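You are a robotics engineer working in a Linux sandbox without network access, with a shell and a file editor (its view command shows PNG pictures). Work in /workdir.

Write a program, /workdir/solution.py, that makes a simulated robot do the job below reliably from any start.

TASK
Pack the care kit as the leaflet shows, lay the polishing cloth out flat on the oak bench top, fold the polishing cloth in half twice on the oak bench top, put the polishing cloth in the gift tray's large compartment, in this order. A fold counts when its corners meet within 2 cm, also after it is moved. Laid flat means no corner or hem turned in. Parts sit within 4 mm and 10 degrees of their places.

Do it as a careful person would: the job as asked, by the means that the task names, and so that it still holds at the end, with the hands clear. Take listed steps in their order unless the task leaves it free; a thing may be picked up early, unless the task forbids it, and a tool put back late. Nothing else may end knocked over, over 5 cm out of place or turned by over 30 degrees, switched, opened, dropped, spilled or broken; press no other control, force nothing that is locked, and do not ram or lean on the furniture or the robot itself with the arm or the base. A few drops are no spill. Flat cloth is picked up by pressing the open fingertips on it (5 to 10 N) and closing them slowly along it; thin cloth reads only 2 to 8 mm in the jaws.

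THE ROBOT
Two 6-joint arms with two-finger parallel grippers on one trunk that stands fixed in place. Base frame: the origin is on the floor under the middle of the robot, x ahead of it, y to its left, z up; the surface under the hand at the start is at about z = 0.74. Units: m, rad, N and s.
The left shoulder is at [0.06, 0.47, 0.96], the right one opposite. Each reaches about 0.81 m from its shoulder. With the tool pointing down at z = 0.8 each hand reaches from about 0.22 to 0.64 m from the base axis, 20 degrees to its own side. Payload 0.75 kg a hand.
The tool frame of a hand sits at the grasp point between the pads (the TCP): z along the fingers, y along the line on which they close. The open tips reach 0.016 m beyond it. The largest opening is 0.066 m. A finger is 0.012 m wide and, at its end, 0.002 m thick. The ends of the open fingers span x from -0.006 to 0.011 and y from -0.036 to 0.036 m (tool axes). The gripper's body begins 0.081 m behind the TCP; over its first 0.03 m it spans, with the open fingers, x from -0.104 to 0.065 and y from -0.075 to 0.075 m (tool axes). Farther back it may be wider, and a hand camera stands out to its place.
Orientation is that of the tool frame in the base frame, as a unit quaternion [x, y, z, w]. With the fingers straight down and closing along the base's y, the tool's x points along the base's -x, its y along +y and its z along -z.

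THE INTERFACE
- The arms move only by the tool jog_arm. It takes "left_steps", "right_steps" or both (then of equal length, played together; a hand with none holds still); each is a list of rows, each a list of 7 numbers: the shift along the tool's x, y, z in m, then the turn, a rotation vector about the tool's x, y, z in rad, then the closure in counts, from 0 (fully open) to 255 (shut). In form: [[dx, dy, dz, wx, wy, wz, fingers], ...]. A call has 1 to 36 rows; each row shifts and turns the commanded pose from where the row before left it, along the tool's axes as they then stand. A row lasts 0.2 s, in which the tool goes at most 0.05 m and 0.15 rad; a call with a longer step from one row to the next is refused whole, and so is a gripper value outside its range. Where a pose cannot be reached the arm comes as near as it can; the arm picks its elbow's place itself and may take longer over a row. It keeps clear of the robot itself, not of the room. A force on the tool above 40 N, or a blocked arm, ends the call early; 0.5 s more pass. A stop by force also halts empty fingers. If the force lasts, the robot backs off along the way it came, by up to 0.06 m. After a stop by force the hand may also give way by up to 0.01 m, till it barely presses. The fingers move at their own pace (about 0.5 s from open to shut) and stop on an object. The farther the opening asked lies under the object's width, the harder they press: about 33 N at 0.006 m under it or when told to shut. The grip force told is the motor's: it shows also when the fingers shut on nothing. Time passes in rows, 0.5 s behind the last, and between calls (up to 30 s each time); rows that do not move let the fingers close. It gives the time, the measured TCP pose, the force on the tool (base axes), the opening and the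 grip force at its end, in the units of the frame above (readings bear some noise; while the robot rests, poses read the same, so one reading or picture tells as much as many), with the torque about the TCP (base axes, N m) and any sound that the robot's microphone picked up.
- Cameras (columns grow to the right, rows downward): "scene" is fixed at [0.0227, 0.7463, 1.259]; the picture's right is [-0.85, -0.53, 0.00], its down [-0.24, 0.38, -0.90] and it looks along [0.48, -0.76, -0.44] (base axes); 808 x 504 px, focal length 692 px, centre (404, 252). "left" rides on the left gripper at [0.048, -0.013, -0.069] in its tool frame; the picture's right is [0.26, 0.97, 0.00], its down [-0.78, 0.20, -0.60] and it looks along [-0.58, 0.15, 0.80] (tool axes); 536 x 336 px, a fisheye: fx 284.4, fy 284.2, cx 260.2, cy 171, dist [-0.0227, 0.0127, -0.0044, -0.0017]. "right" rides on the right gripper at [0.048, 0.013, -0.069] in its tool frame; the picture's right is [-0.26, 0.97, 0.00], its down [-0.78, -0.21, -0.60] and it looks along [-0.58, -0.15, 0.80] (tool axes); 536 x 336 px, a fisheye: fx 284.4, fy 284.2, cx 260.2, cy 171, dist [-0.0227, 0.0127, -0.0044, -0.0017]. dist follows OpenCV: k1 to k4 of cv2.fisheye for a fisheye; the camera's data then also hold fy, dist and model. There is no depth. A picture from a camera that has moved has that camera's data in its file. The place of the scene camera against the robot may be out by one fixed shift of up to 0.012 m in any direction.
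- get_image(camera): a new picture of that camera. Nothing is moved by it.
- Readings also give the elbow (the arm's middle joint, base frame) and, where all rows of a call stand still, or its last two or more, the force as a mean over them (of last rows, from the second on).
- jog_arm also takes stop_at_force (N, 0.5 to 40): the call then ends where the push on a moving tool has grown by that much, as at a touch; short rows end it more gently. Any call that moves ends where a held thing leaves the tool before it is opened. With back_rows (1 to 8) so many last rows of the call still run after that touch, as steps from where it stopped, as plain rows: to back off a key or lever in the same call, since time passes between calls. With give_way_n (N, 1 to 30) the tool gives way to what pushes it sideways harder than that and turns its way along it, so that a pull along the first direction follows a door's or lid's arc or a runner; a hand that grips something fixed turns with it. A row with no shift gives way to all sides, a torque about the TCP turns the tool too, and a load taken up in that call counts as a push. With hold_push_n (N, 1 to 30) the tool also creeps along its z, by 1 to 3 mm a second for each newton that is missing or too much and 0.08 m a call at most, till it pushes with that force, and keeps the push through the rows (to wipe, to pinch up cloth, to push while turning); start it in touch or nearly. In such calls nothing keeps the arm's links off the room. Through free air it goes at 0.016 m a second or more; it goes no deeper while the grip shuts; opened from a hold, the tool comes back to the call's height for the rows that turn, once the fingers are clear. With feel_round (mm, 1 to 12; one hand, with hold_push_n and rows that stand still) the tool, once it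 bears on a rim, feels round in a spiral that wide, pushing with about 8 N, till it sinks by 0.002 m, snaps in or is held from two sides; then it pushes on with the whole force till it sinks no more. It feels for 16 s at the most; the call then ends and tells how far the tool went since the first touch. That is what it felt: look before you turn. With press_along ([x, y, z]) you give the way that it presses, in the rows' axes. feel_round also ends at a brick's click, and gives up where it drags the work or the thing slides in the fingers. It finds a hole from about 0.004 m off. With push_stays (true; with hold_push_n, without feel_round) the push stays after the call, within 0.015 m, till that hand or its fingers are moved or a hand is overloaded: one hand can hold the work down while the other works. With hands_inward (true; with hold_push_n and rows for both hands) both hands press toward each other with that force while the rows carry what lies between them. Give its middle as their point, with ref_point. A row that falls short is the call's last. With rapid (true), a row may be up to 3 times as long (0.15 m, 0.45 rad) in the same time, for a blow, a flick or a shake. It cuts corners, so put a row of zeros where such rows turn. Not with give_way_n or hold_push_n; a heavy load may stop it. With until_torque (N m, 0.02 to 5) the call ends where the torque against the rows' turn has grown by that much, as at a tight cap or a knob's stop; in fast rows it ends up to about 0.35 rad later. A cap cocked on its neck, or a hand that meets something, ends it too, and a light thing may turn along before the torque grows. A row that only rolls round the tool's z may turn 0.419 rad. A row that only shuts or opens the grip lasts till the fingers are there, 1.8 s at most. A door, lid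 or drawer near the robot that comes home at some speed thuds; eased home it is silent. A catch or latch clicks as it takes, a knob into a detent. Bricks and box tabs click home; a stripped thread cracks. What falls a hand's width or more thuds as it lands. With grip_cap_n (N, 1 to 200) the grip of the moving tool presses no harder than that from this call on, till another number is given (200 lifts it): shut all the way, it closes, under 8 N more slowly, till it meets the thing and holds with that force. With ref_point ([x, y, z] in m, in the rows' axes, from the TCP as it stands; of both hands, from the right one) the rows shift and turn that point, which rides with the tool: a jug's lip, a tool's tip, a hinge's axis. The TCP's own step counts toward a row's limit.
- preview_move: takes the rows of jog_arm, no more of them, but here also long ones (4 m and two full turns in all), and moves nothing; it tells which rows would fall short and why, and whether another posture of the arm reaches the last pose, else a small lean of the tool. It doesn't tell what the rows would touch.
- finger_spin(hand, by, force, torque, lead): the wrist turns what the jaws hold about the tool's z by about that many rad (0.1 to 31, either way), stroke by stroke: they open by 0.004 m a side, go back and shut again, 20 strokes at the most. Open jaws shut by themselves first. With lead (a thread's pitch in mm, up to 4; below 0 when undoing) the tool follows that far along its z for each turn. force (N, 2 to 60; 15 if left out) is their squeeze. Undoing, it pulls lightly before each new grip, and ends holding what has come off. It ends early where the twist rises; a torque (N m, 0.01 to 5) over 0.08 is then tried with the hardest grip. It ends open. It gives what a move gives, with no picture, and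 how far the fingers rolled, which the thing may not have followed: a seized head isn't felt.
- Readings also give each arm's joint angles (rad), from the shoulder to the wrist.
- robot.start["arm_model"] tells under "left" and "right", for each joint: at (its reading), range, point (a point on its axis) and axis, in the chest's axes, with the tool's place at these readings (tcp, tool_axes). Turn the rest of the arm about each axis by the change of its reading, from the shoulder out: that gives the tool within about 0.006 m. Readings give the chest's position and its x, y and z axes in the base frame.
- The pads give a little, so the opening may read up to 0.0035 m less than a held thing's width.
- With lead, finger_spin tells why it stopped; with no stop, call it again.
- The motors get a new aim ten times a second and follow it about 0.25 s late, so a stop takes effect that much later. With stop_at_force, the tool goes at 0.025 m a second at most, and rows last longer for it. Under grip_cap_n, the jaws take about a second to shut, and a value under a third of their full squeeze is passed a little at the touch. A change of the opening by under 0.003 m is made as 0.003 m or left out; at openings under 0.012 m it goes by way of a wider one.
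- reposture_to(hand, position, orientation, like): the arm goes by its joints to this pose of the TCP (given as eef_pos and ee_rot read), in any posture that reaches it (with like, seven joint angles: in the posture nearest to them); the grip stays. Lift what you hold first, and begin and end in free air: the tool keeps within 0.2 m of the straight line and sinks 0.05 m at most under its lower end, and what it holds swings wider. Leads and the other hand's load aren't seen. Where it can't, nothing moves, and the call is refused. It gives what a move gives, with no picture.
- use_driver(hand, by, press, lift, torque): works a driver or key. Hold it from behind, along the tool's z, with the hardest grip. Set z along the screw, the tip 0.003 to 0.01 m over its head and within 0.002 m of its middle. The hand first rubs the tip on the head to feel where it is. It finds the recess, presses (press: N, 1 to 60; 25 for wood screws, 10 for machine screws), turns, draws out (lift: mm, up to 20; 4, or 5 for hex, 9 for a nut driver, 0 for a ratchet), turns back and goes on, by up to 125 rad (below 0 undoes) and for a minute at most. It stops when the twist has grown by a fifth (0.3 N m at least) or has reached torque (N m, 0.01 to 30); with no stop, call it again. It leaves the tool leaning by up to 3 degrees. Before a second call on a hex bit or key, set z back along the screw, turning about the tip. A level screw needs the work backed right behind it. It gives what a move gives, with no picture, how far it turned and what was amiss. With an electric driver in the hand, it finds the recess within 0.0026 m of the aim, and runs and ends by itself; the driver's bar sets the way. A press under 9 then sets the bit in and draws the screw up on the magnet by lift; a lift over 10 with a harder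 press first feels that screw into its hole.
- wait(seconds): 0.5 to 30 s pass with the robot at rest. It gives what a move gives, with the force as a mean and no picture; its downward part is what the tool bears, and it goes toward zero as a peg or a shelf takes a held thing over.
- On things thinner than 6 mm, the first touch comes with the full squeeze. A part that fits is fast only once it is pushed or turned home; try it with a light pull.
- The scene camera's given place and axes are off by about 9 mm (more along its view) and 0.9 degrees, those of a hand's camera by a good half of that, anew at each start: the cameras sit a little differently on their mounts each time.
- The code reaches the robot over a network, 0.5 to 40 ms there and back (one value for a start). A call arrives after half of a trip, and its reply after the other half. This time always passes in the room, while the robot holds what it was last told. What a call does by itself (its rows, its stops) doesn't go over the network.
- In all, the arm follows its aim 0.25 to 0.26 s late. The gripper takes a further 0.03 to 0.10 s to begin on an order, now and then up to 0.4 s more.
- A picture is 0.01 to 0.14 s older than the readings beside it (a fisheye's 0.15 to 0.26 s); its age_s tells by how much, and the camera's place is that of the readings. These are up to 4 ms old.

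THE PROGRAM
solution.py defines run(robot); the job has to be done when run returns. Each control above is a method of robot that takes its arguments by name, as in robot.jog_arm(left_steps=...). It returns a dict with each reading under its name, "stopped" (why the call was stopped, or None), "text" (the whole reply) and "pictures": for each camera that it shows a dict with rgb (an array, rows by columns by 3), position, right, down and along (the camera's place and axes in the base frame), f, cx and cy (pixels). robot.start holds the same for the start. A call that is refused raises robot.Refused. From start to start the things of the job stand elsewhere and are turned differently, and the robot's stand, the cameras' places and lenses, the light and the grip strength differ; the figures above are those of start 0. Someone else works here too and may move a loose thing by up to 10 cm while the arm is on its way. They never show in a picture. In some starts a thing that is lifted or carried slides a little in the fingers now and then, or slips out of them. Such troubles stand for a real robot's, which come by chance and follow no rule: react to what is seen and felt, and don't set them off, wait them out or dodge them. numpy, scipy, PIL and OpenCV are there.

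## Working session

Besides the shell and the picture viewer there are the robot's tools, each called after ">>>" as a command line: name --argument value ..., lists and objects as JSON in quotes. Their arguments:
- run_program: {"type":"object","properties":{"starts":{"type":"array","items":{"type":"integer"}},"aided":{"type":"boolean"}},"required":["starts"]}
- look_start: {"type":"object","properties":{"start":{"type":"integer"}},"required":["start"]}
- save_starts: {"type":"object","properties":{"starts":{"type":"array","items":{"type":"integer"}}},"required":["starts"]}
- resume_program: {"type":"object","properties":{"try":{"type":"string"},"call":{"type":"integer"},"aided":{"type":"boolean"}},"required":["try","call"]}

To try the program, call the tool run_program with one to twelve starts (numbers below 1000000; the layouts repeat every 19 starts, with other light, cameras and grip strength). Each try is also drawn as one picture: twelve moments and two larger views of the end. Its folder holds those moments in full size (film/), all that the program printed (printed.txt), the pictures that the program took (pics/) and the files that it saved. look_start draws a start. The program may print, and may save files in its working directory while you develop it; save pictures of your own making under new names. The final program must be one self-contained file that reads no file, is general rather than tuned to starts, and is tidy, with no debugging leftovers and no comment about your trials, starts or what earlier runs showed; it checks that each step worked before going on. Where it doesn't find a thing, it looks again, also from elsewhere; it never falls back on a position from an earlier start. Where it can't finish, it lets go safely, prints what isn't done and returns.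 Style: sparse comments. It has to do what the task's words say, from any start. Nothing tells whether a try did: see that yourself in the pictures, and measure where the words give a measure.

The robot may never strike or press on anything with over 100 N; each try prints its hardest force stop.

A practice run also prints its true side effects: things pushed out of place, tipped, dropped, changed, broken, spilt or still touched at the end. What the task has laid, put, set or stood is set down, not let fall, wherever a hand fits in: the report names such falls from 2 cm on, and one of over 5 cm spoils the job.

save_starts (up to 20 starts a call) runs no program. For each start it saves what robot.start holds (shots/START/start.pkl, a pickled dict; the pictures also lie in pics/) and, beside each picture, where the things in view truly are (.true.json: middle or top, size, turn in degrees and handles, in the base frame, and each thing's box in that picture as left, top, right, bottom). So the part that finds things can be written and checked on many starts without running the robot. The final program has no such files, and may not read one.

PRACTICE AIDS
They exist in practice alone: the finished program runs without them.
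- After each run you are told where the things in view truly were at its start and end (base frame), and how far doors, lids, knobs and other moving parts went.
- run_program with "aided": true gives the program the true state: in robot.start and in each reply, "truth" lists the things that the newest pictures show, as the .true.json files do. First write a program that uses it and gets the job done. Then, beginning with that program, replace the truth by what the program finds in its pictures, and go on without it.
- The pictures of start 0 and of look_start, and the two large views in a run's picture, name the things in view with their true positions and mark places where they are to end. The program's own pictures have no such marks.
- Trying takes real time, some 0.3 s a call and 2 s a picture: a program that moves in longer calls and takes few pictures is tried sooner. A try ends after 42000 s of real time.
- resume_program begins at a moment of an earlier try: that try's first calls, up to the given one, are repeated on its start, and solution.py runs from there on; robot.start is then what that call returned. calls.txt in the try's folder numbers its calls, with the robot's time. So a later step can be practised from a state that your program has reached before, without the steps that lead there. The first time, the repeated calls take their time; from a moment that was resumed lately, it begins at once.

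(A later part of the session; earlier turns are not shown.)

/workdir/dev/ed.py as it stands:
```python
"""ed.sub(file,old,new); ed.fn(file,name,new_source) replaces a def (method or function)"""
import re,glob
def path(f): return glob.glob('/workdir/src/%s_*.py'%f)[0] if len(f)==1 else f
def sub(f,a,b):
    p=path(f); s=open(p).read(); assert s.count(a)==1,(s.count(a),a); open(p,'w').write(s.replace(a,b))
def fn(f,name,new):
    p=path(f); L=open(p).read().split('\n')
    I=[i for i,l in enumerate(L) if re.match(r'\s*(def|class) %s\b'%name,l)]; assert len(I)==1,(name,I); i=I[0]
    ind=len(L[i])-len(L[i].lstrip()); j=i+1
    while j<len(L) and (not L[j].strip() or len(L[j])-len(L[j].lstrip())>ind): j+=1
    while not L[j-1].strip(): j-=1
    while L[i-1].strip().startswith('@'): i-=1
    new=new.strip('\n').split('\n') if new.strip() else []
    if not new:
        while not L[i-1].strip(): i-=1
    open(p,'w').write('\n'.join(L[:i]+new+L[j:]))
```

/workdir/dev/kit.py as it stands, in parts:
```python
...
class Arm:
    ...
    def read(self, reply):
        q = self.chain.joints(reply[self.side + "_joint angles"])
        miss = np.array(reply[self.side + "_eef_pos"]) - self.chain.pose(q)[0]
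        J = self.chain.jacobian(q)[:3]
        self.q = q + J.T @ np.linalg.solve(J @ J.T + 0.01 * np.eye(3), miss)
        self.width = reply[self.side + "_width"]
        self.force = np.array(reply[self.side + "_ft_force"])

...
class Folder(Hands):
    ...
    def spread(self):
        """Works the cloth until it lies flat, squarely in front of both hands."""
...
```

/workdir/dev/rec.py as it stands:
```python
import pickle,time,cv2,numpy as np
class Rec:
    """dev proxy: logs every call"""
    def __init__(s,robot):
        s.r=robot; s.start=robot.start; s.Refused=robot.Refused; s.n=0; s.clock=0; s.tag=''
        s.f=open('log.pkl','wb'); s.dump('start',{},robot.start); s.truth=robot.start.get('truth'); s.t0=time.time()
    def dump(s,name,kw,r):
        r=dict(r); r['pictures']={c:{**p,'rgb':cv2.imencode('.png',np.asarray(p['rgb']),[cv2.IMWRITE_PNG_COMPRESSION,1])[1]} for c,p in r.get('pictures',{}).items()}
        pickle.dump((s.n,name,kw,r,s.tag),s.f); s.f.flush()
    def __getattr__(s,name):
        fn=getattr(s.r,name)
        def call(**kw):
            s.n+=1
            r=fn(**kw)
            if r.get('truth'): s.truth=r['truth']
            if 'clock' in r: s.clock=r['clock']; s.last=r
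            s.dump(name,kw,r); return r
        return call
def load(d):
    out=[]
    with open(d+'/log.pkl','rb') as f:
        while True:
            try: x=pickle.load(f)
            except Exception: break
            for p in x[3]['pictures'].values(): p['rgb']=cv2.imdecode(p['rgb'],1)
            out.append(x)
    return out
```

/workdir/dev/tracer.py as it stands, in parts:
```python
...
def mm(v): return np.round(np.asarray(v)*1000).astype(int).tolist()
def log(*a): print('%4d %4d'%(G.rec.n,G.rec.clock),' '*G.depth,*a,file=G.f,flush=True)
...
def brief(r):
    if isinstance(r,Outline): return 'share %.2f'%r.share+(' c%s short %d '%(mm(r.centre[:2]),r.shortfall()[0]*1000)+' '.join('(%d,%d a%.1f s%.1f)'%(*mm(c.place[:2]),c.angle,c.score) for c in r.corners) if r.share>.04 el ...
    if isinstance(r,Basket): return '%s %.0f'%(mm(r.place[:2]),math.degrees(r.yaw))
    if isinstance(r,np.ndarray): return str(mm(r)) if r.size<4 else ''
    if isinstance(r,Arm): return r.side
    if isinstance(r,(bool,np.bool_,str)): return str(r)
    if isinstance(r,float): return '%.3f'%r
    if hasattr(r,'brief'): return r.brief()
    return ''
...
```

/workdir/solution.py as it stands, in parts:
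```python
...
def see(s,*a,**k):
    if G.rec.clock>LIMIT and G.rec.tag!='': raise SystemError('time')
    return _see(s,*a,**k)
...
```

>>> run_program --starts '[6,8,10,11,12,13,14,15,16,17,18,3]' --aided true

```text
start 6: the program ran to its end; ended at 13 s after 7 calls; force stops 0; side effects: none; picture: runs/080_start6/film.png
truly, at the start (base frame, m): silver dip jar middle [0.398, 0.268, 0.772], turned -91.0 degrees; gem wash bottle middle [0.582, 0.235, 0.757], turned -102.0 degrees; rouge stick middle [0.452, 0.318, 0.772], turned 114.0 degrees; polish stick middle [0.323, 0.208, 0.768], turned 129.0 degrees; buffing block middle [0.283, 0.32, 0.768], turned -52.0 degrees; polishing cloth middle [0.525, -0.379, 0.759], its own corners [[0.608, -0.282, 0.781], [0.429, -0.306, 0.745], [0.435, -0.466, 0.745], [0.614, -0.431, 0.747]], 40% lying open; oak bench top top [0.595, 0.085, 0.74], turned -90.0 degrees; gift tray's large compartment top [0.346, 0.085, 0.745], turned -90.0 degrees; gift tray middle [0.38, 0.085, 0.753], turned -90.0 degrees; care goods board middle [0.394, 0.268, 0.744], turned -91.0 degrees; care kit leaflet middle [0.736, 0.131, 0.873], turned -79.0 degrees; small basket middle [0.522, -0.378, 0.77], turned -88.0 degrees
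truly, at the end (base frame, m): silver dip jar middle [0.398, 0.268, 0.772], turned -91.0 degrees; gem wash bottle middle [0.582, 0.235, 0.757], turned -102.0 degrees; rouge stick middle [0.452, 0.318, 0.772], turned 114.0 degrees; polish stick middle [0.323, 0.208, 0.768], turned 129.0 degrees; buffing block middle [0.283, 0.32, 0.768], turned -52.0 degrees; polishing cloth middle [0.525, -0.379, 0.759], its own corners [[0.608, -0.282, 0.781], [0.429, -0.306, 0.745], [0.435, -0.466, 0.745], [0.614, -0.431, 0.747]], 40% lying open; oak bench top top [0.595, 0.085, 0.74], turned -90.0 degrees; gift tray's large compartment top [0.346, 0.085, 0.745], turned -90.0 degrees; small basket middle [0.522, -0.378, 0.77], turned -88.0 degrees; care goods board middle [0.394, 0.268, 0.744], turned -91.0 degrees; teal t-shirt middle [0.577, 0.63, 0.766], its own corners (two of the hem, then the upper outer ends) [[0.554, 0.685, 0.746], [0.601, 0.66, 0.742], [0.543, 0.621, 0.741], [0.723, 0.632, 0.747]], the middle of its top edge [0.615, 0.591, 0.742], 20% lying open; gift tray middle [0.38, 0.085, 0.753], turned -90.0 degrees

start 8: the program ran to its end; ended at 15 s after 7 calls; force stops 0; side effects: none; picture: runs/080_start8/film.png
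truly, at the start (base frame, m): silver dip jar middle [0.456, 0.273, 0.772], turned -86.0 degrees; gem wash bottle middle [0.516, 0.283, 0.786], turned 179.0 degrees; rouge stick middle [0.637, 0.207, 0.75], turned -170.0 degrees; polish stick middle [0.403, 0.286, 0.78], turned 180.0 degrees; buffing block middle [0.294, 0.279, 0.769], turned -131.0 degrees; polishing cloth middle [0.633, -0.456, 0.759], its own corners [[0.699, -0.346, 0.781], [0.526, -0.401, 0.745], [0.559, -0.557, 0.745], [0.73, -0.493, 0.747]], 40% lying open; oak bench top top [0.645, 0.085, 0.74], turned -90.0 degrees; gift tray's large compartment top [0.395, 0.085, 0.745], turned -90.0 degrees; teal t-shirt middle [0.627, 0.63, 0.766], its own corners (two of the hem, then the upper outer ends) [[0.604, 0.685, 0.746], [0.651, 0.66, 0.742], [0.593, 0.621, 0.741], [0.773, 0.632, 0.747]], the middle of its top edge [0.665, 0.591, 0.742], 20% lying open; gift tray middle [0.43, 0.085, 0.753], turned -90.0 degrees
truly, at the end (base frame, m): silver dip jar middle [0.456, 0.273, 0.772], turned -86.0 degrees; gem wash bottle middle [0.516, 0.283, 0.786], turned 179.0 degrees; rouge stick middle [0.637, 0.207, 0.75], turned -170.0 degrees; polish stick middle [0.403, 0.286, 0.78], turned 180.0 degrees; buffing block middle [0.294, 0.279, 0.769], turned -131.0 degrees; polishing cloth middle [0.633, -0.456, 0.759], its own corners [[0.699, -0.346, 0.781], [0.526, -0.401, 0.745], [0.559, -0.557, 0.745], [0.73, -0.493, 0.747]], 40% lying open; oak bench top top [0.645, 0.085, 0.74], turned -90.0 degrees; small basket middle [0.63, -0.456, 0.77], turned -78.0 degrees; care goods board middle [0.453, 0.272, 0.744], turned -86.0 degrees; teal t-shirt middle [0.627, 0.63, 0.766], its own corners (two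 of the hem, then the upper outer ends) [[0.604, 0.685, 0.746], [0.651, 0.66, 0.742], [0.593, 0.621, 0.741], [0.773, 0.632, 0.747]], the middle of its top edge [0.665, 0.591, 0.742], 20% lying open

start 10: the program ran to its end; ended at 13 s after 7 calls; force stops 0; side effects: none; picture: runs/080_start10/film.png
truly, at the start (base frame, m): silver dip jar middle [0.447, 0.243, 0.772], turned -78.0 degrees; gem wash bottle middle [0.627, 0.261, 0.756], turned 88.0 degrees; rouge stick middle [0.301, 0.342, 0.75], turned 0.0 degrees; polish stick middle [0.315, 0.206, 0.77], turned 113.0 degrees; buffing block middle [0.326, 0.265, 0.771], turned -90.0 degrees; polishing cloth middle [0.592, -0.406, 0.759], its own corners [[0.633, -0.285, 0.781], [0.475, -0.374, 0.745], [0.54, -0.52, 0.745], [0.694, -0.422, 0.747]], 40% lying open; oak bench top top [0.645, 0.085, 0.74], turned -90.0 degrees; gift tray's large compartment top [0.396, 0.085, 0.745], turned -90.0 degrees; care goods board middle [0.44, 0.265, 0.744], turned -90.0 degrees; gift tray middle [0.43, 0.085, 0.753], turned -90.0 degrees
truly, at the end (base frame, m): silver dip jar middle [0.447, 0.243, 0.772], turned -78.0 degrees; gem wash bottle middle [0.627, 0.261, 0.756], turned 88.0 degrees; rouge stick middle [0.301, 0.342, 0.75], turned 0.0 degrees; polish stick middle [0.315, 0.206, 0.77], turned 113.0 degrees; buffing block middle [0.326, 0.265, 0.771], turned -90.0 degrees; polishing cloth middle [0.592, -0.406, 0.759], its own corners [[0.633, -0.285, 0.781], [0.475, -0.374, 0.745], [0.54, -0.52, 0.745], [0.694, -0.422, 0.747]], 40% lying open; oak bench top top [0.645, 0.085, 0.74], turned -90.0 degrees; gift tray's large compartment top [0.396, 0.085, 0.745], turned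 -90.0 degrees; small basket middle [0.588, -0.406, 0.77], turned -66.0 degrees; care goods board middle [0.44, 0.265, 0.744], turned -90.0 degrees

start 11: the program ran to its end; ended at 9 s after 5 calls; force stops 0; side effects: none; picture: runs/080_start11/film.png
truly, at the start (base frame, m): silver dip jar middle [0.448, 0.317, 0.768], turned -91.0 degrees; gem wash bottle middle [0.508, 0.237, 0.786], turned 137.0 degrees; rouge stick middle [0.498, 0.298, 0.78], turned -154.0 degrees; polish stick middle [0.386, 0.204, 0.771], turned -105.0 degrees; buffing block middle [0.285, 0.256, 0.768], turned -104.0 degrees; polishing cloth middle [0.662, -0.487, 0.759], its own corners [[0.778, -0.434, 0.781], [0.604, -0.381, 0.745], [0.543, -0.529, 0.745], [0.72, -0.572, 0.747]], 41% lying open; oak bench top top [0.645, 0.085, 0.74], turned -90.0 degrees; gift tray's large compartment top [0.395, 0.085, 0.745], turned -90.0 degrees; care goods board middle [0.448, 0.265, 0.744], turned -88.0 degrees; gift tray middle [0.43, 0.085, 0.753], turned -90.0 degrees
truly, at the end (base frame, m): silver dip jar middle [0.448, 0.317, 0.768], turned -91.0 degrees; gem wash bottle middle [0.508, 0.237, 0.786], turned 137.0 degrees; rouge stick middle [0.498, 0.298, 0.78], turned -154.0 degrees; polish stick middle [0.386, 0.204, 0.771], turned -105.0 degrees; buffing block middle [0.285, 0.256, 0.768], turned -104.0 degrees; polishing cloth middle [0.662, -0.487, 0.759], its own corners [[0.778, -0.434, 0.781], [0.604, -0.381, 0.745], [0.543, -0.529, 0.745], [0.72, -0.572, 0.747]], 41% lying open; oak bench top top [0.645, 0.085, 0.74], turned -90.0 degrees; gift tray's large compartment top [0.395, 0.085, 0.745], turned -90.0 degrees; small basket middle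 [0.659, -0.485, 0.77], turned -112.0 degrees; care goods board middle [0.448, 0.265, 0.744], turned -88.0 degrees; teal t-shirt middle [0.627, 0.631, 0.766], its own corners (two of the hem, then the upper outer ends) [[0.604, 0.686, 0.746], [0.65, 0.66, 0.742], [0.593, 0.621, 0.741], [0.773, 0.632, 0.747]], the middle of its top edge [0.665, 0.591, 0.742], 20% lying open

start 12: the program ran to its end; ended at 13 s after 7 calls; force stops 0; side effects: none; picture: runs/080_start12/film.png
truly, at the start (base frame, m): silver dip jar middle [0.455, 0.251, 0.772], turned -118.0 degrees; gem wash bottle middle [0.636, 0.231, 0.755], turned -93.0 degrees; rouge stick middle [0.391, 0.206, 0.769], turned 108.0 degrees; polish stick middle [0.277, 0.283, 0.772], turned 47.0 degrees; buffing block middle [0.34, 0.315, 0.768], turned -17.0 degrees; polishing cloth middle [0.513, -0.402, 0.759], its own corners [[0.621, -0.333, 0.781], [0.442, -0.305, 0.745], [0.402, -0.459, 0.745], [0.583, -0.478, 0.747]], 41% lying open; oak bench top top [0.645, 0.085, 0.74], turned -90.0 degrees; gift tray's large compartment top [0.396, 0.085, 0.745], turned -90.0 degrees; care goods board middle [0.44, 0.265, 0.744], turned -90.0 degrees; gift tray middle [0.43, 0.085, 0.753], turned -90.0 degrees; small basket middle [0.51, -0.4, 0.77], turned -105.0 degrees
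truly, at the end (base frame, m): silver dip jar middle [0.455, 0.251, 0.772], turned -118.0 degrees; gem wash bottle middle [0.636, 0.231, 0.755], turned -93.0 degrees; rouge stick middle [0.391, 0.206, 0.769], turned 108.0 degrees; polish stick middle [0.277, 0.283, 0.772], turned 47.0 degrees; buffing block middle [0.34, 0.315, 0.768], turned -17.0 degrees; polishing cloth middle [0.513, -0.402, 0.759], its own corners [[0.621, -0.333, 0.781], [0.442, -0.305, 0.745], [0.402, -0.459, 0.745], [0.583, -0.478, 0.747]], 41% lying open; oak bench top top [0.645, 0.085, 0.74], turned -90.0 degrees; gift tray's large compartment top [0.396, 0.085, 0.745], turned -90.0 degrees; small basket middle [0.51, -0.4, 0.77], turned -105.0 degrees; care goods board middle [0.44, 0.265, 0.744], turned -90.0 degrees

start 13: the program ran to its end; ended at 14 s after 7 calls; force stops 0; side effects: none; picture: runs/080_start13/film.png
truly, at the start (base frame, m): silver dip jar middle [0.489, 0.235, 0.772], turned 81.0 degrees; gem wash bottle middle [0.398, 0.267, 0.786], turned -148.0 degrees; rouge stick middle [0.336, 0.341, 0.75], turned 180.0 degrees; polish stick middle [0.285, 0.35, 0.75], turned 6.0 degrees; buffing block middle [0.326, 0.265, 0.771], turned -90.0 degrees; polishing cloth middle [0.705, -0.418, 0.759], its own corners [[0.786, -0.319, 0.781], [0.607, -0.347, 0.745], [0.616, -0.507, 0.745], [0.795, -0.469, 0.747]], 40% lying open; oak bench top top [0.645, 0.085, 0.74], turned -90.0 degrees; gift tray's large compartment top [0.396, 0.085, 0.745], turned -90.0 degrees; gift tray middle [0.43, 0.085, 0.753], turned -90.0 degrees; care goods board middle [0.44, 0.265, 0.744], turned -90.0 degrees
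truly, at the end (base frame, m): silver dip jar middle [0.489, 0.235, 0.772], turned 81.0 degrees; gem wash bottle middle [0.398, 0.267, 0.786], turned -148.0 degrees; rouge stick middle [0.336, 0.341, 0.75], turned 180.0 degrees; polish stick middle [0.285, 0.35, 0.75], turned 6.0 degrees; buffing block middle [0.326, 0.265, 0.771], turned -90.0 degrees; polishing cloth middle [0.705, -0.418, 0.759], its own corners [[0.786, -0.319, 0.781], [0.607, -0.347, 0.745], [0.616, -0.507, 0.745], [0.795, -0.469, 0.747]], 40% lying open; oak bench top top [0.645, 0.085, 0.74], turned -90.0 degrees; gift tray's large compartment top [0.396, 0.085, 0.745], turned -90.0 degrees; small basket middle [0.702, -0.417, 0.77], turned -87.0 degrees; care goods board middle [0.44, 0.265, 0.744], turned -90.0 degrees; teal t-shirt middle [0.627, 0.63, 0.766], its own corners (two of the hem, then the upper outer ends) [[0.604, 0.685, 0.746], [0.651, 0.66, 0.742], [0.593, 0.621, 0.741], [0.773, 0.632, 0.747]], the middle of its top edge [0.665, 0.591, 0.742], 20% lying open

start 14: the program ran to its end; ended at 13 s after 7 calls; force stops 0; side effects: none; picture: runs/080_start14/film.png
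truly, at the start (base frame, m): silver dip jar middle [0.396, 0.267, 0.772], turned -87.0 degrees; gem wash bottle middle [0.567, 0.206, 0.755], turned 38.0 degrees; rouge stick middle [0.412, 0.22, 0.772], turned -92.0 degrees; polish stick middle [0.295, 0.251, 0.78], turned 23.0 degrees; buffing block middle [0.489, 0.278, 0.771], turned -87.0 degrees; polishing cloth middle [0.67, -0.454, 0.759], its own corners [[0.745, -0.351, 0.781], [0.568, -0.389, 0.745], [0.587, -0.548, 0.745], [0.763, -0.5, 0.747]], 39% lying open; oak bench top top [0.595, 0.085, 0.74], turned -90.0 degrees; gift tray's large compartment top [0.346, 0.085, 0.745], turned -90.0 degrees; care goods board middle [0.393, 0.267, 0.744], turned -87.0 degrees; gift tray middle [0.38, 0.085, 0.753], turned -90.0 degrees; care kit leaflet middle [0.716, 0.157, 0.873], turned -87.0 degrees
truly, at the end (base frame, m): silver dip jar middle [0.396, 0.267, 0.772], turned -87.0 degrees; gem wash bottle middle [0.567, 0.206, 0.755], turned 38.0 degrees; rouge stick middle [0.412, 0.22, 0.772], turned -92.0 degrees; polish stick middle [0.295, 0.251, 0.78], turned 23.0 degrees; buffing block middle [0.489, 0.278, 0.771], turned -87.0 degrees; polishing cloth middle [0.67, -0.454, 0.759], its own corners [[0.745, -0.351, 0.781], [0.568, -0.389, 0.745], [0.587, -0.548, 0.745], [0.763, -0.5, 0.747]], 39% lying open; oak bench top top [0.595, 0.085, 0.74], turned -90.0 degrees; gift tray's large compartment top [0.346, 0.085, 0.745], turned -90.0 degrees; small basket middle [0.667, -0.454, 0.77], turned -83.0 degrees; care goods board middle [0.393, 0.267, 0.744], turned -87.0 degrees; teal t-shirt middle [0.577, 0.63, 0.766], its own corners (two of the hem, then the upper outer ends) [[0.554, 0.685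, 0.746], [0.601, 0.66, 0.742], [0.543, 0.621, 0.741], [0.723, 0.632, 0.747]], the middle of its top edge [0.615, 0.591, 0.742], 20% lying open; gift tray middle [0.38, 0.085, 0.753], turned -90.0 degrees

start 15: the program ran to its end; ended at 12 s after 7 calls; force stops 0; side effects: none; picture: runs/080_start15/film.png
truly, at the start (base frame, m): silver dip jar middle [0.51, 0.313, 0.769], turned 91.0 degrees; gem wash bottle middle [0.389, 0.298, 0.786], turned 175.0 degrees; rouge stick middle [0.514, 0.249, 0.78], turned 118.0 degrees; polish stick middle [0.433, 0.285, 0.78], turned -125.0 degrees; buffing block middle [0.267, 0.323, 0.751], turned -74.0 degrees; polishing cloth middle [0.49, -0.396, 0.759], its own corners [[0.601, -0.333, 0.781], [0.424, -0.295, 0.745], [0.375, -0.447, 0.745], [0.555, -0.476, 0.747]], 40% lying open; oak bench top top [0.645, 0.085, 0.74], turned -90.0 degrees; gift tray's large compartment top [0.396, 0.085, 0.745], turned -90.0 degrees; care goods board middle [0.443, 0.276, 0.744], turned -99.0 degrees; gift tray middle [0.43, 0.085, 0.753], turned -90.0 degrees; small basket middle [0.487, -0.394, 0.77], turned -108.0 degrees; care kit leaflet middle [0.792, 0.153, 0.873], turned -107.0 degrees
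truly, at the end (base frame, m): silver dip jar middle [0.51, 0.313, 0.769], turned 91.0 degrees; gem wash bottle middle [0.389, 0.298, 0.786], turned 175.0 degrees; rouge stick middle [0.514, 0.249, 0.78], turned 118.0 degrees; polish stick middle [0.433, 0.285, 0.78], turned -125.0 degrees; buffing block middle [0.267, 0.323, 0.751], turned -74.0 degrees; polishing cloth middle [0.49, -0.396, 0.759], its own corners [[0.601, -0.333, 0.781], [0.424, -0.295, 0.745], [0.375, -0.447, 0.745], [0.555, -0.476, 0.747]], 40% lying open; oak bench top top [0.645, 0.085, 0.74], turned -90.0 degrees; gift tray's large compartment top [0.396, 0.085, 0.745], turned -90.0 degrees; small basket middle [0.487, -0.394, 0.77], turned -108.0 degrees; care goods board middle [0.443, 0.276, 0.744], turned -99.0 degrees

start 16: the program ran to its end; ended at 13 s after 7 calls; force stops 0; side effects: none; picture: runs/080_start16/film.png
truly, at the start (base frame, m): silver dip jar middle [0.446, 0.282, 0.772], turned -124.0 degrees; gem wash bottle middle [0.578, 0.291, 0.786], turned -110.0 degrees; rouge stick middle [0.343, 0.338, 0.75], turned 179.0 degrees; polish stick middle [0.526, 0.342, 0.75], turned 180.0 degrees; buffing block middle [0.306, 0.265, 0.771], turned 180.0 degrees; polishing cloth middle [0.532, -0.412, 0.759], its own corners [[0.575, -0.292, 0.781], [0.416, -0.378, 0.745], [0.477, -0.525, 0.745], [0.633, -0.431, 0.747]], 40% lying open; oak bench top top [0.645, 0.085, 0.74], turned -90.0 degrees; gift tray's large compartment top [0.396, 0.085, 0.745], turned -90.0 degrees; gift tray middle [0.43, 0.085, 0.753], turned -90.0 degrees; care goods board middle [0.444, 0.26, 0.744], turned -90.0 degrees; small basket middle [0.528, -0.413,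 0.77], turned -67.0 degrees; care kit leaflet middle [0.76, -0.011, 0.873], turned -91.0 degrees
truly, at the end (base frame, m): silver dip jar middle [0.446, 0.282, 0.772], turned -124.0 degrees; gem wash bottle middle [0.578, 0.291, 0.786], turned -110.0 degrees; rouge stick middle [0.343, 0.338, 0.75], turned 179.0 degrees; polish stick middle [0.526, 0.342, 0.75], turned 180.0 degrees; buffing block middle [0.306, 0.265, 0.771], turned 180.0 degrees; polishing cloth middle [0.532, -0.412, 0.759], its own corners [[0.575, -0.292, 0.781], [0.416, -0.378, 0.745], [0.477, -0.525, 0.745], [0.633, -0.431, 0.747]], 40% lying open; oak bench top top [0.645, 0.085, 0.74], turned -90.0 degrees; gift tray's large compartment top [0.396, 0.085, 0.745], turned -90.0 degrees; small basket middle [0.528, -0.413, 0.77], turned -67.0 degrees; care goods board middle [0.444, 0.26, 0.744], turned -90.0 degrees; care kit leaflet middle [0.76, -0.011, 0.873], turned -91.0 degrees

start 17: the program ran to its end; ended at 13 s after 7 calls; force stops 0; side effects: none; picture: runs/080_start17/film.png
truly, at the start (base frame, m): silver dip jar middle [0.481, 0.285, 0.772], turned -170.0 degrees; gem wash bottle middle [0.542, 0.253, 0.786], turned 158.0 degrees; rouge stick middle [0.394, 0.254, 0.78], turned 77.0 degrees; polish stick middle [0.351, 0.206, 0.77], turned -150.0 degrees; buffing block middle [0.337, 0.291, 0.771], turned -96.0 degrees; polishing cloth middle [0.512, -0.339, 0.759], its own corners [[0.617, -0.265, 0.781], [0.437, -0.245, 0.745], [0.404, -0.401, 0.745], [0.586, -0.412, 0.747]], 40% lying open; oak bench top top [0.645, 0.085, 0.74], turned -90.0 degrees; gift tray's large compartment top [0.396, 0.085, 0.745], turned -90.0 degrees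; care goods board middle [0.44, 0.265, 0.744], turned -90.0 degrees; gift tray middle [0.43, 0.085, 0.753], turned -90.0 degrees; small basket middle [0.509, -0.337, 0.77], turned -102.0 degrees
truly, at the end (base frame, m): silver dip jar middle [0.481, 0.285, 0.772], turned -170.0 degrees; gem wash bottle middle [0.542, 0.253, 0.786], turned 158.0 degrees; rouge stick middle [0.394, 0.254, 0.78], turned 77.0 degrees; polish stick middle [0.351, 0.206, 0.77], turned -150.0 degrees; buffing block middle [0.337, 0.291, 0.771], turned -96.0 degrees; polishing cloth middle [0.512, -0.339, 0.759], its own corners [[0.617, -0.265, 0.781], [0.437, -0.245, 0.745], [0.404, -0.401, 0.745], [0.586, -0.412, 0.747]], 40% lying open; oak bench top top [0.645, 0.085, 0.74], turned -90.0 degrees; gift tray's large compartment top [0.396, 0.085, 0.745], turned -90.0 degrees; small basket middle [0.509, -0.337, 0.77], turned -102.0 degrees; care goods board middle [0.44, 0.265, 0.744], turned -90.0 degrees; gift tray middle [0.43, 0.085, 0.753], turned -90.0 degrees

start 18: the program ran to its end; ended at 14 s after 7 calls; force stops 0; side effects: none; picture: runs/080_start18/film.png
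truly, at the start (base frame, m): silver dip jar middle [0.404, 0.25, 0.772], turned -83.0 degrees; gem wash bottle middle [0.462, 0.25, 0.786], turned 39.0 degrees; rouge stick middle [0.344, 0.35, 0.75], turned -1.0 degrees; polish stick middle [0.411, 0.314, 0.772], turned 106.0 degrees; buffing block middle [0.3, 0.213, 0.764], turned 91.0 degrees; polishing cloth middle [0.632, -0.434, 0.759], its own corners [[0.709, -0.332, 0.781], [0.531, -0.367, 0.745], [0.547, -0.526, 0.745], [0.723, -0.481, 0.747]], 41% lying open; oak bench top top [0.645, 0.085, 0.74], turned -90.0 degrees; gift tray's large compartment top [0.396, 0.085, 0.745], turned -90.0 degrees; care goods board middle [0.44, 0.265, 0.744], turned -90.0 degrees; gift tray middle [0.43, 0.085, 0.753], turned -90.0 degrees
truly, at the end (base frame, m): silver dip jar middle [0.404, 0.25, 0.772], turned -83.0 degrees; gem wash bottle middle [0.462, 0.25, 0.786], turned 39.0 degrees; rouge stick middle [0.344, 0.35, 0.75], turned -1.0 degrees; polish stick middle [0.411, 0.314, 0.772], turned 106.0 degrees; buffing block middle [0.3, 0.213, 0.764], turned 91.0 degrees; polishing cloth middle [0.632, -0.434, 0.759], its own corners [[0.709, -0.332, 0.781], [0.531, -0.367, 0.745], [0.547, -0.526, 0.745], [0.723, -0.481, 0.747]], 41% lying open; oak bench top top [0.645, 0.085, 0.74], turned -90.0 degrees; gift tray's large compartment top [0.396, 0.085, 0.745], turned -90.0 degrees; small basket middle [0.628, -0.433, 0.77], turned -85.0 degrees; care goods board middle [0.44, 0.265, 0.744], turned -90.0 degrees

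start 3: the program ran to its end; ended at 17 s after 7 calls; force stops 0; side effects: none; picture: runs/080_start3/film.png
truly, at the start (base frame, m): silver dip jar middle [0.446, 0.293, 0.772], turned 47.0 degrees; gem wash bottle middle [0.625, 0.213, 0.778], turned 59.0 degrees; rouge stick middle [0.556, 0.27, 0.78], turned -42.0 degrees; polish stick middle [0.342, 0.206, 0.77], turned -174.0 degrees; buffing block middle [0.355, 0.333, 0.751], turned 110.0 degrees; polishing cloth middle [0.482, -0.459, 0.759], its own corners [[0.591, -0.393, 0.781], [0.413, -0.36, 0.745], [0.369, -0.514, 0.745], [0.55, -0.537, 0.747]], 40% lying open; oak bench top top [0.645, 0.085, 0.74], turned -90.0 degrees; gift tray's large compartment top [0.396, 0.085, 0.745], turned -90.0 degrees; gift tray middle [0.43, 0.085, 0.753], turned -90.0 degrees; small basket middle [0.479, -0.457, 0.77], turned -106.0 degrees; teal t-shirt middle [0.627, 0.63, 0.766], its own corners (two of the hem, then the upper outer ends) [[0.604, 0.685, 0.746], [0.651, 0.66, 0.742], [0.593, 0.621, 0.741], [0.773, 0.632, 0.747]], the middle of its top edge [0.665, 0.591, 0.742], 20% lying open
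truly, at the end (base frame, m): silver dip jar middle [0.446, 0.293, 0.772], turned 47.0 degrees; gem wash bottle middle [0.625, 0.213, 0.778], turned 59.0 degrees; rouge stick middle [0.556, 0.27, 0.78], turned -42.0 degrees; polish stick middle [0.342, 0.206, 0.77], turned -174.0 degrees; buffing block middle [0.355, 0.333, 0.751], turned 110.0 degrees; polishing cloth middle [0.482, -0.459, 0.759], its own corners [[0.591, -0.393, 0.781], [0.413, -0.36, 0.745], [0.369, -0.514, 0.745], [0.55, -0.537, 0.747]], 40% lying open; oak bench top top [0.645, 0.085, 0.74], turned -90.0 degrees; gift tray's large compartment top [0.396, 0.085, 0.745], turned -90.0 degrees; small basket middle [0.479, -0.457, 0.77], turned -106.0 degrees; care goods board middle [0.44, 0.265, 0.744], turned -90.0 degrees; teal t-shirt middle [0.627, 0.63, 0.766], its own corners (two of the hem, then the upper outer ends) [[0.604, 0.685, 0.746], [0.651, 0.66, 0.742], [0.593, 0.621, 0.741], [0.773, 0.632, 0.747]], the middle of its top edge [0.665, 0.591, 0.742], 20% lying open
```

```bash
cd /workdir; cat > dev/sum.sh <<'EOF'
for d in /workdir/runs/$1; do echo -n "${d##*start}: "; grep -E " (draw_out|trail|lay|turn|tow|spread|recover|smooth)@| (F1|F2|IN|TROUBLE|EXC|near|CHECK) " $d/log.txt | sed 's/, /,/g' | awk '/RAISED/{sub(/@.*/,"",$3); printf "!%s ",$3; next} /spread@/{printf "FLAT%s(%s,t%s) ",substr($NF,2),$1,$2; next} /@/{sub(/@.*/,"",$3); printf "%s%s ",($3=="turn"?"u":$3=="tow"?"w":$3),substr($NF,3); next} {$2=""; printf "{%s} ",substr($0,1,75)}'; echo; done
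EOF
sh dev/sum.sh '080_*'
```

```text
10: !spread {7  EXC AttributeError("'Corner' object has no attribute 'score'") [('run',4} 
11: !spread {5  EXC AttributeError("'Corner' object has no attribute 'score'") [('run',4} 
12: !spread {7  EXC AttributeError("'Corner' object has no attribute 'score'") [('run',4} 
13: !spread {7  EXC AttributeError("'Corner' object has no attribute 'score'") [('run',4} 
14: !spread {7  EXC AttributeError("'Corner' object has no attribute 'score'") [('run',4} 
15: !spread {7  EXC AttributeError("'Corner' object has no attribute 'score'") [('run',4} 
16: !spread {7  EXC AttributeError("'Corner' object has no attribute 'score'") [('run',4} 
17: !spread {7  EXC AttributeError("'Corner' object has no attribute 'score'") [('run',4} 
18: !spread {7  EXC AttributeError("'Corner' object has no attribute 'score'") [('run',4} 
3: !spread {7  EXC AttributeError("'Corner' object has no attribute 'score'") [('run',4} 
6: !spread {7  EXC AttributeError("'Corner' object has no attribute 'score'") [('run',4} 
8: !spread {7  EXC AttributeError("'Corner' object has no attribute 'score'") [('run',4} 
```

```bash
cd /workdir/dev; python3 - <<'EOF'
from ed import *
sub('tracer.py',"+' '.join('(%d,%d a%.1f s%.1f)'%(*mm(c.place[:2]),c.angle,c.score) for c in r.corners)","")
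EOF
cat > smoke.py <<'EOF'
"""smoke.py run : plays solution.py against the recorded replies of a run (by kind of call, in order)"""
import sys,os,shutil; sys.path[:0]=['/workdir/dev']
from rec import load
L=load('/workdir/runs/'+sys.argv[1]); d='/workdir/tmp/smoke_'+sys.argv[1].split('_')[1]; shutil.rmtree(d,ignore_errors=True); os.makedirs(d); os.chdir(d)
N=int(sys.argv[2]) if len(sys.argv)>2 else 10**6
class R:
    start=L[0][3]; i=0
    class Refused(Exception): pass
    def __getattr__(s,name):
        def call(**kw):
            for j in range(s.i+1,min(N,len(L))):
                if L[j][1]==name and L[j][2].get('camera')==kw.get('camera'): s.i=j; return L[j][3]
            raise SystemError('end of record')
        return call
g={}; exec(compile(open('/workdir/solution.py').read(),'solution.py','exec'),g); g['Arm'].astray=lambda s:False; g['run'](R())
if os.path.exists('log.txt'): os.system("grep -v see@ log.txt | tail -4 | cut -c1-170")
EOF
python3 smoke.py 065_start1
```

```text
 231  466    turn@226   w24.8/2.4 [[478,-350,1],[477,-139,90],[484,-168,104],[470,-348,3]] 0.39
 234  468   open_out@208 RAISED SystemError('end of record')
 234  468  spread@201 RAISED SystemError('end of record')
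 234  468  EXC SystemError('end of record') [('run', 40), ('spread', 2029), ('open_out', 1986), ('see', 8), ('see', 1782), ('views', 1775), ('go', 668), ('follow', 68), (
```

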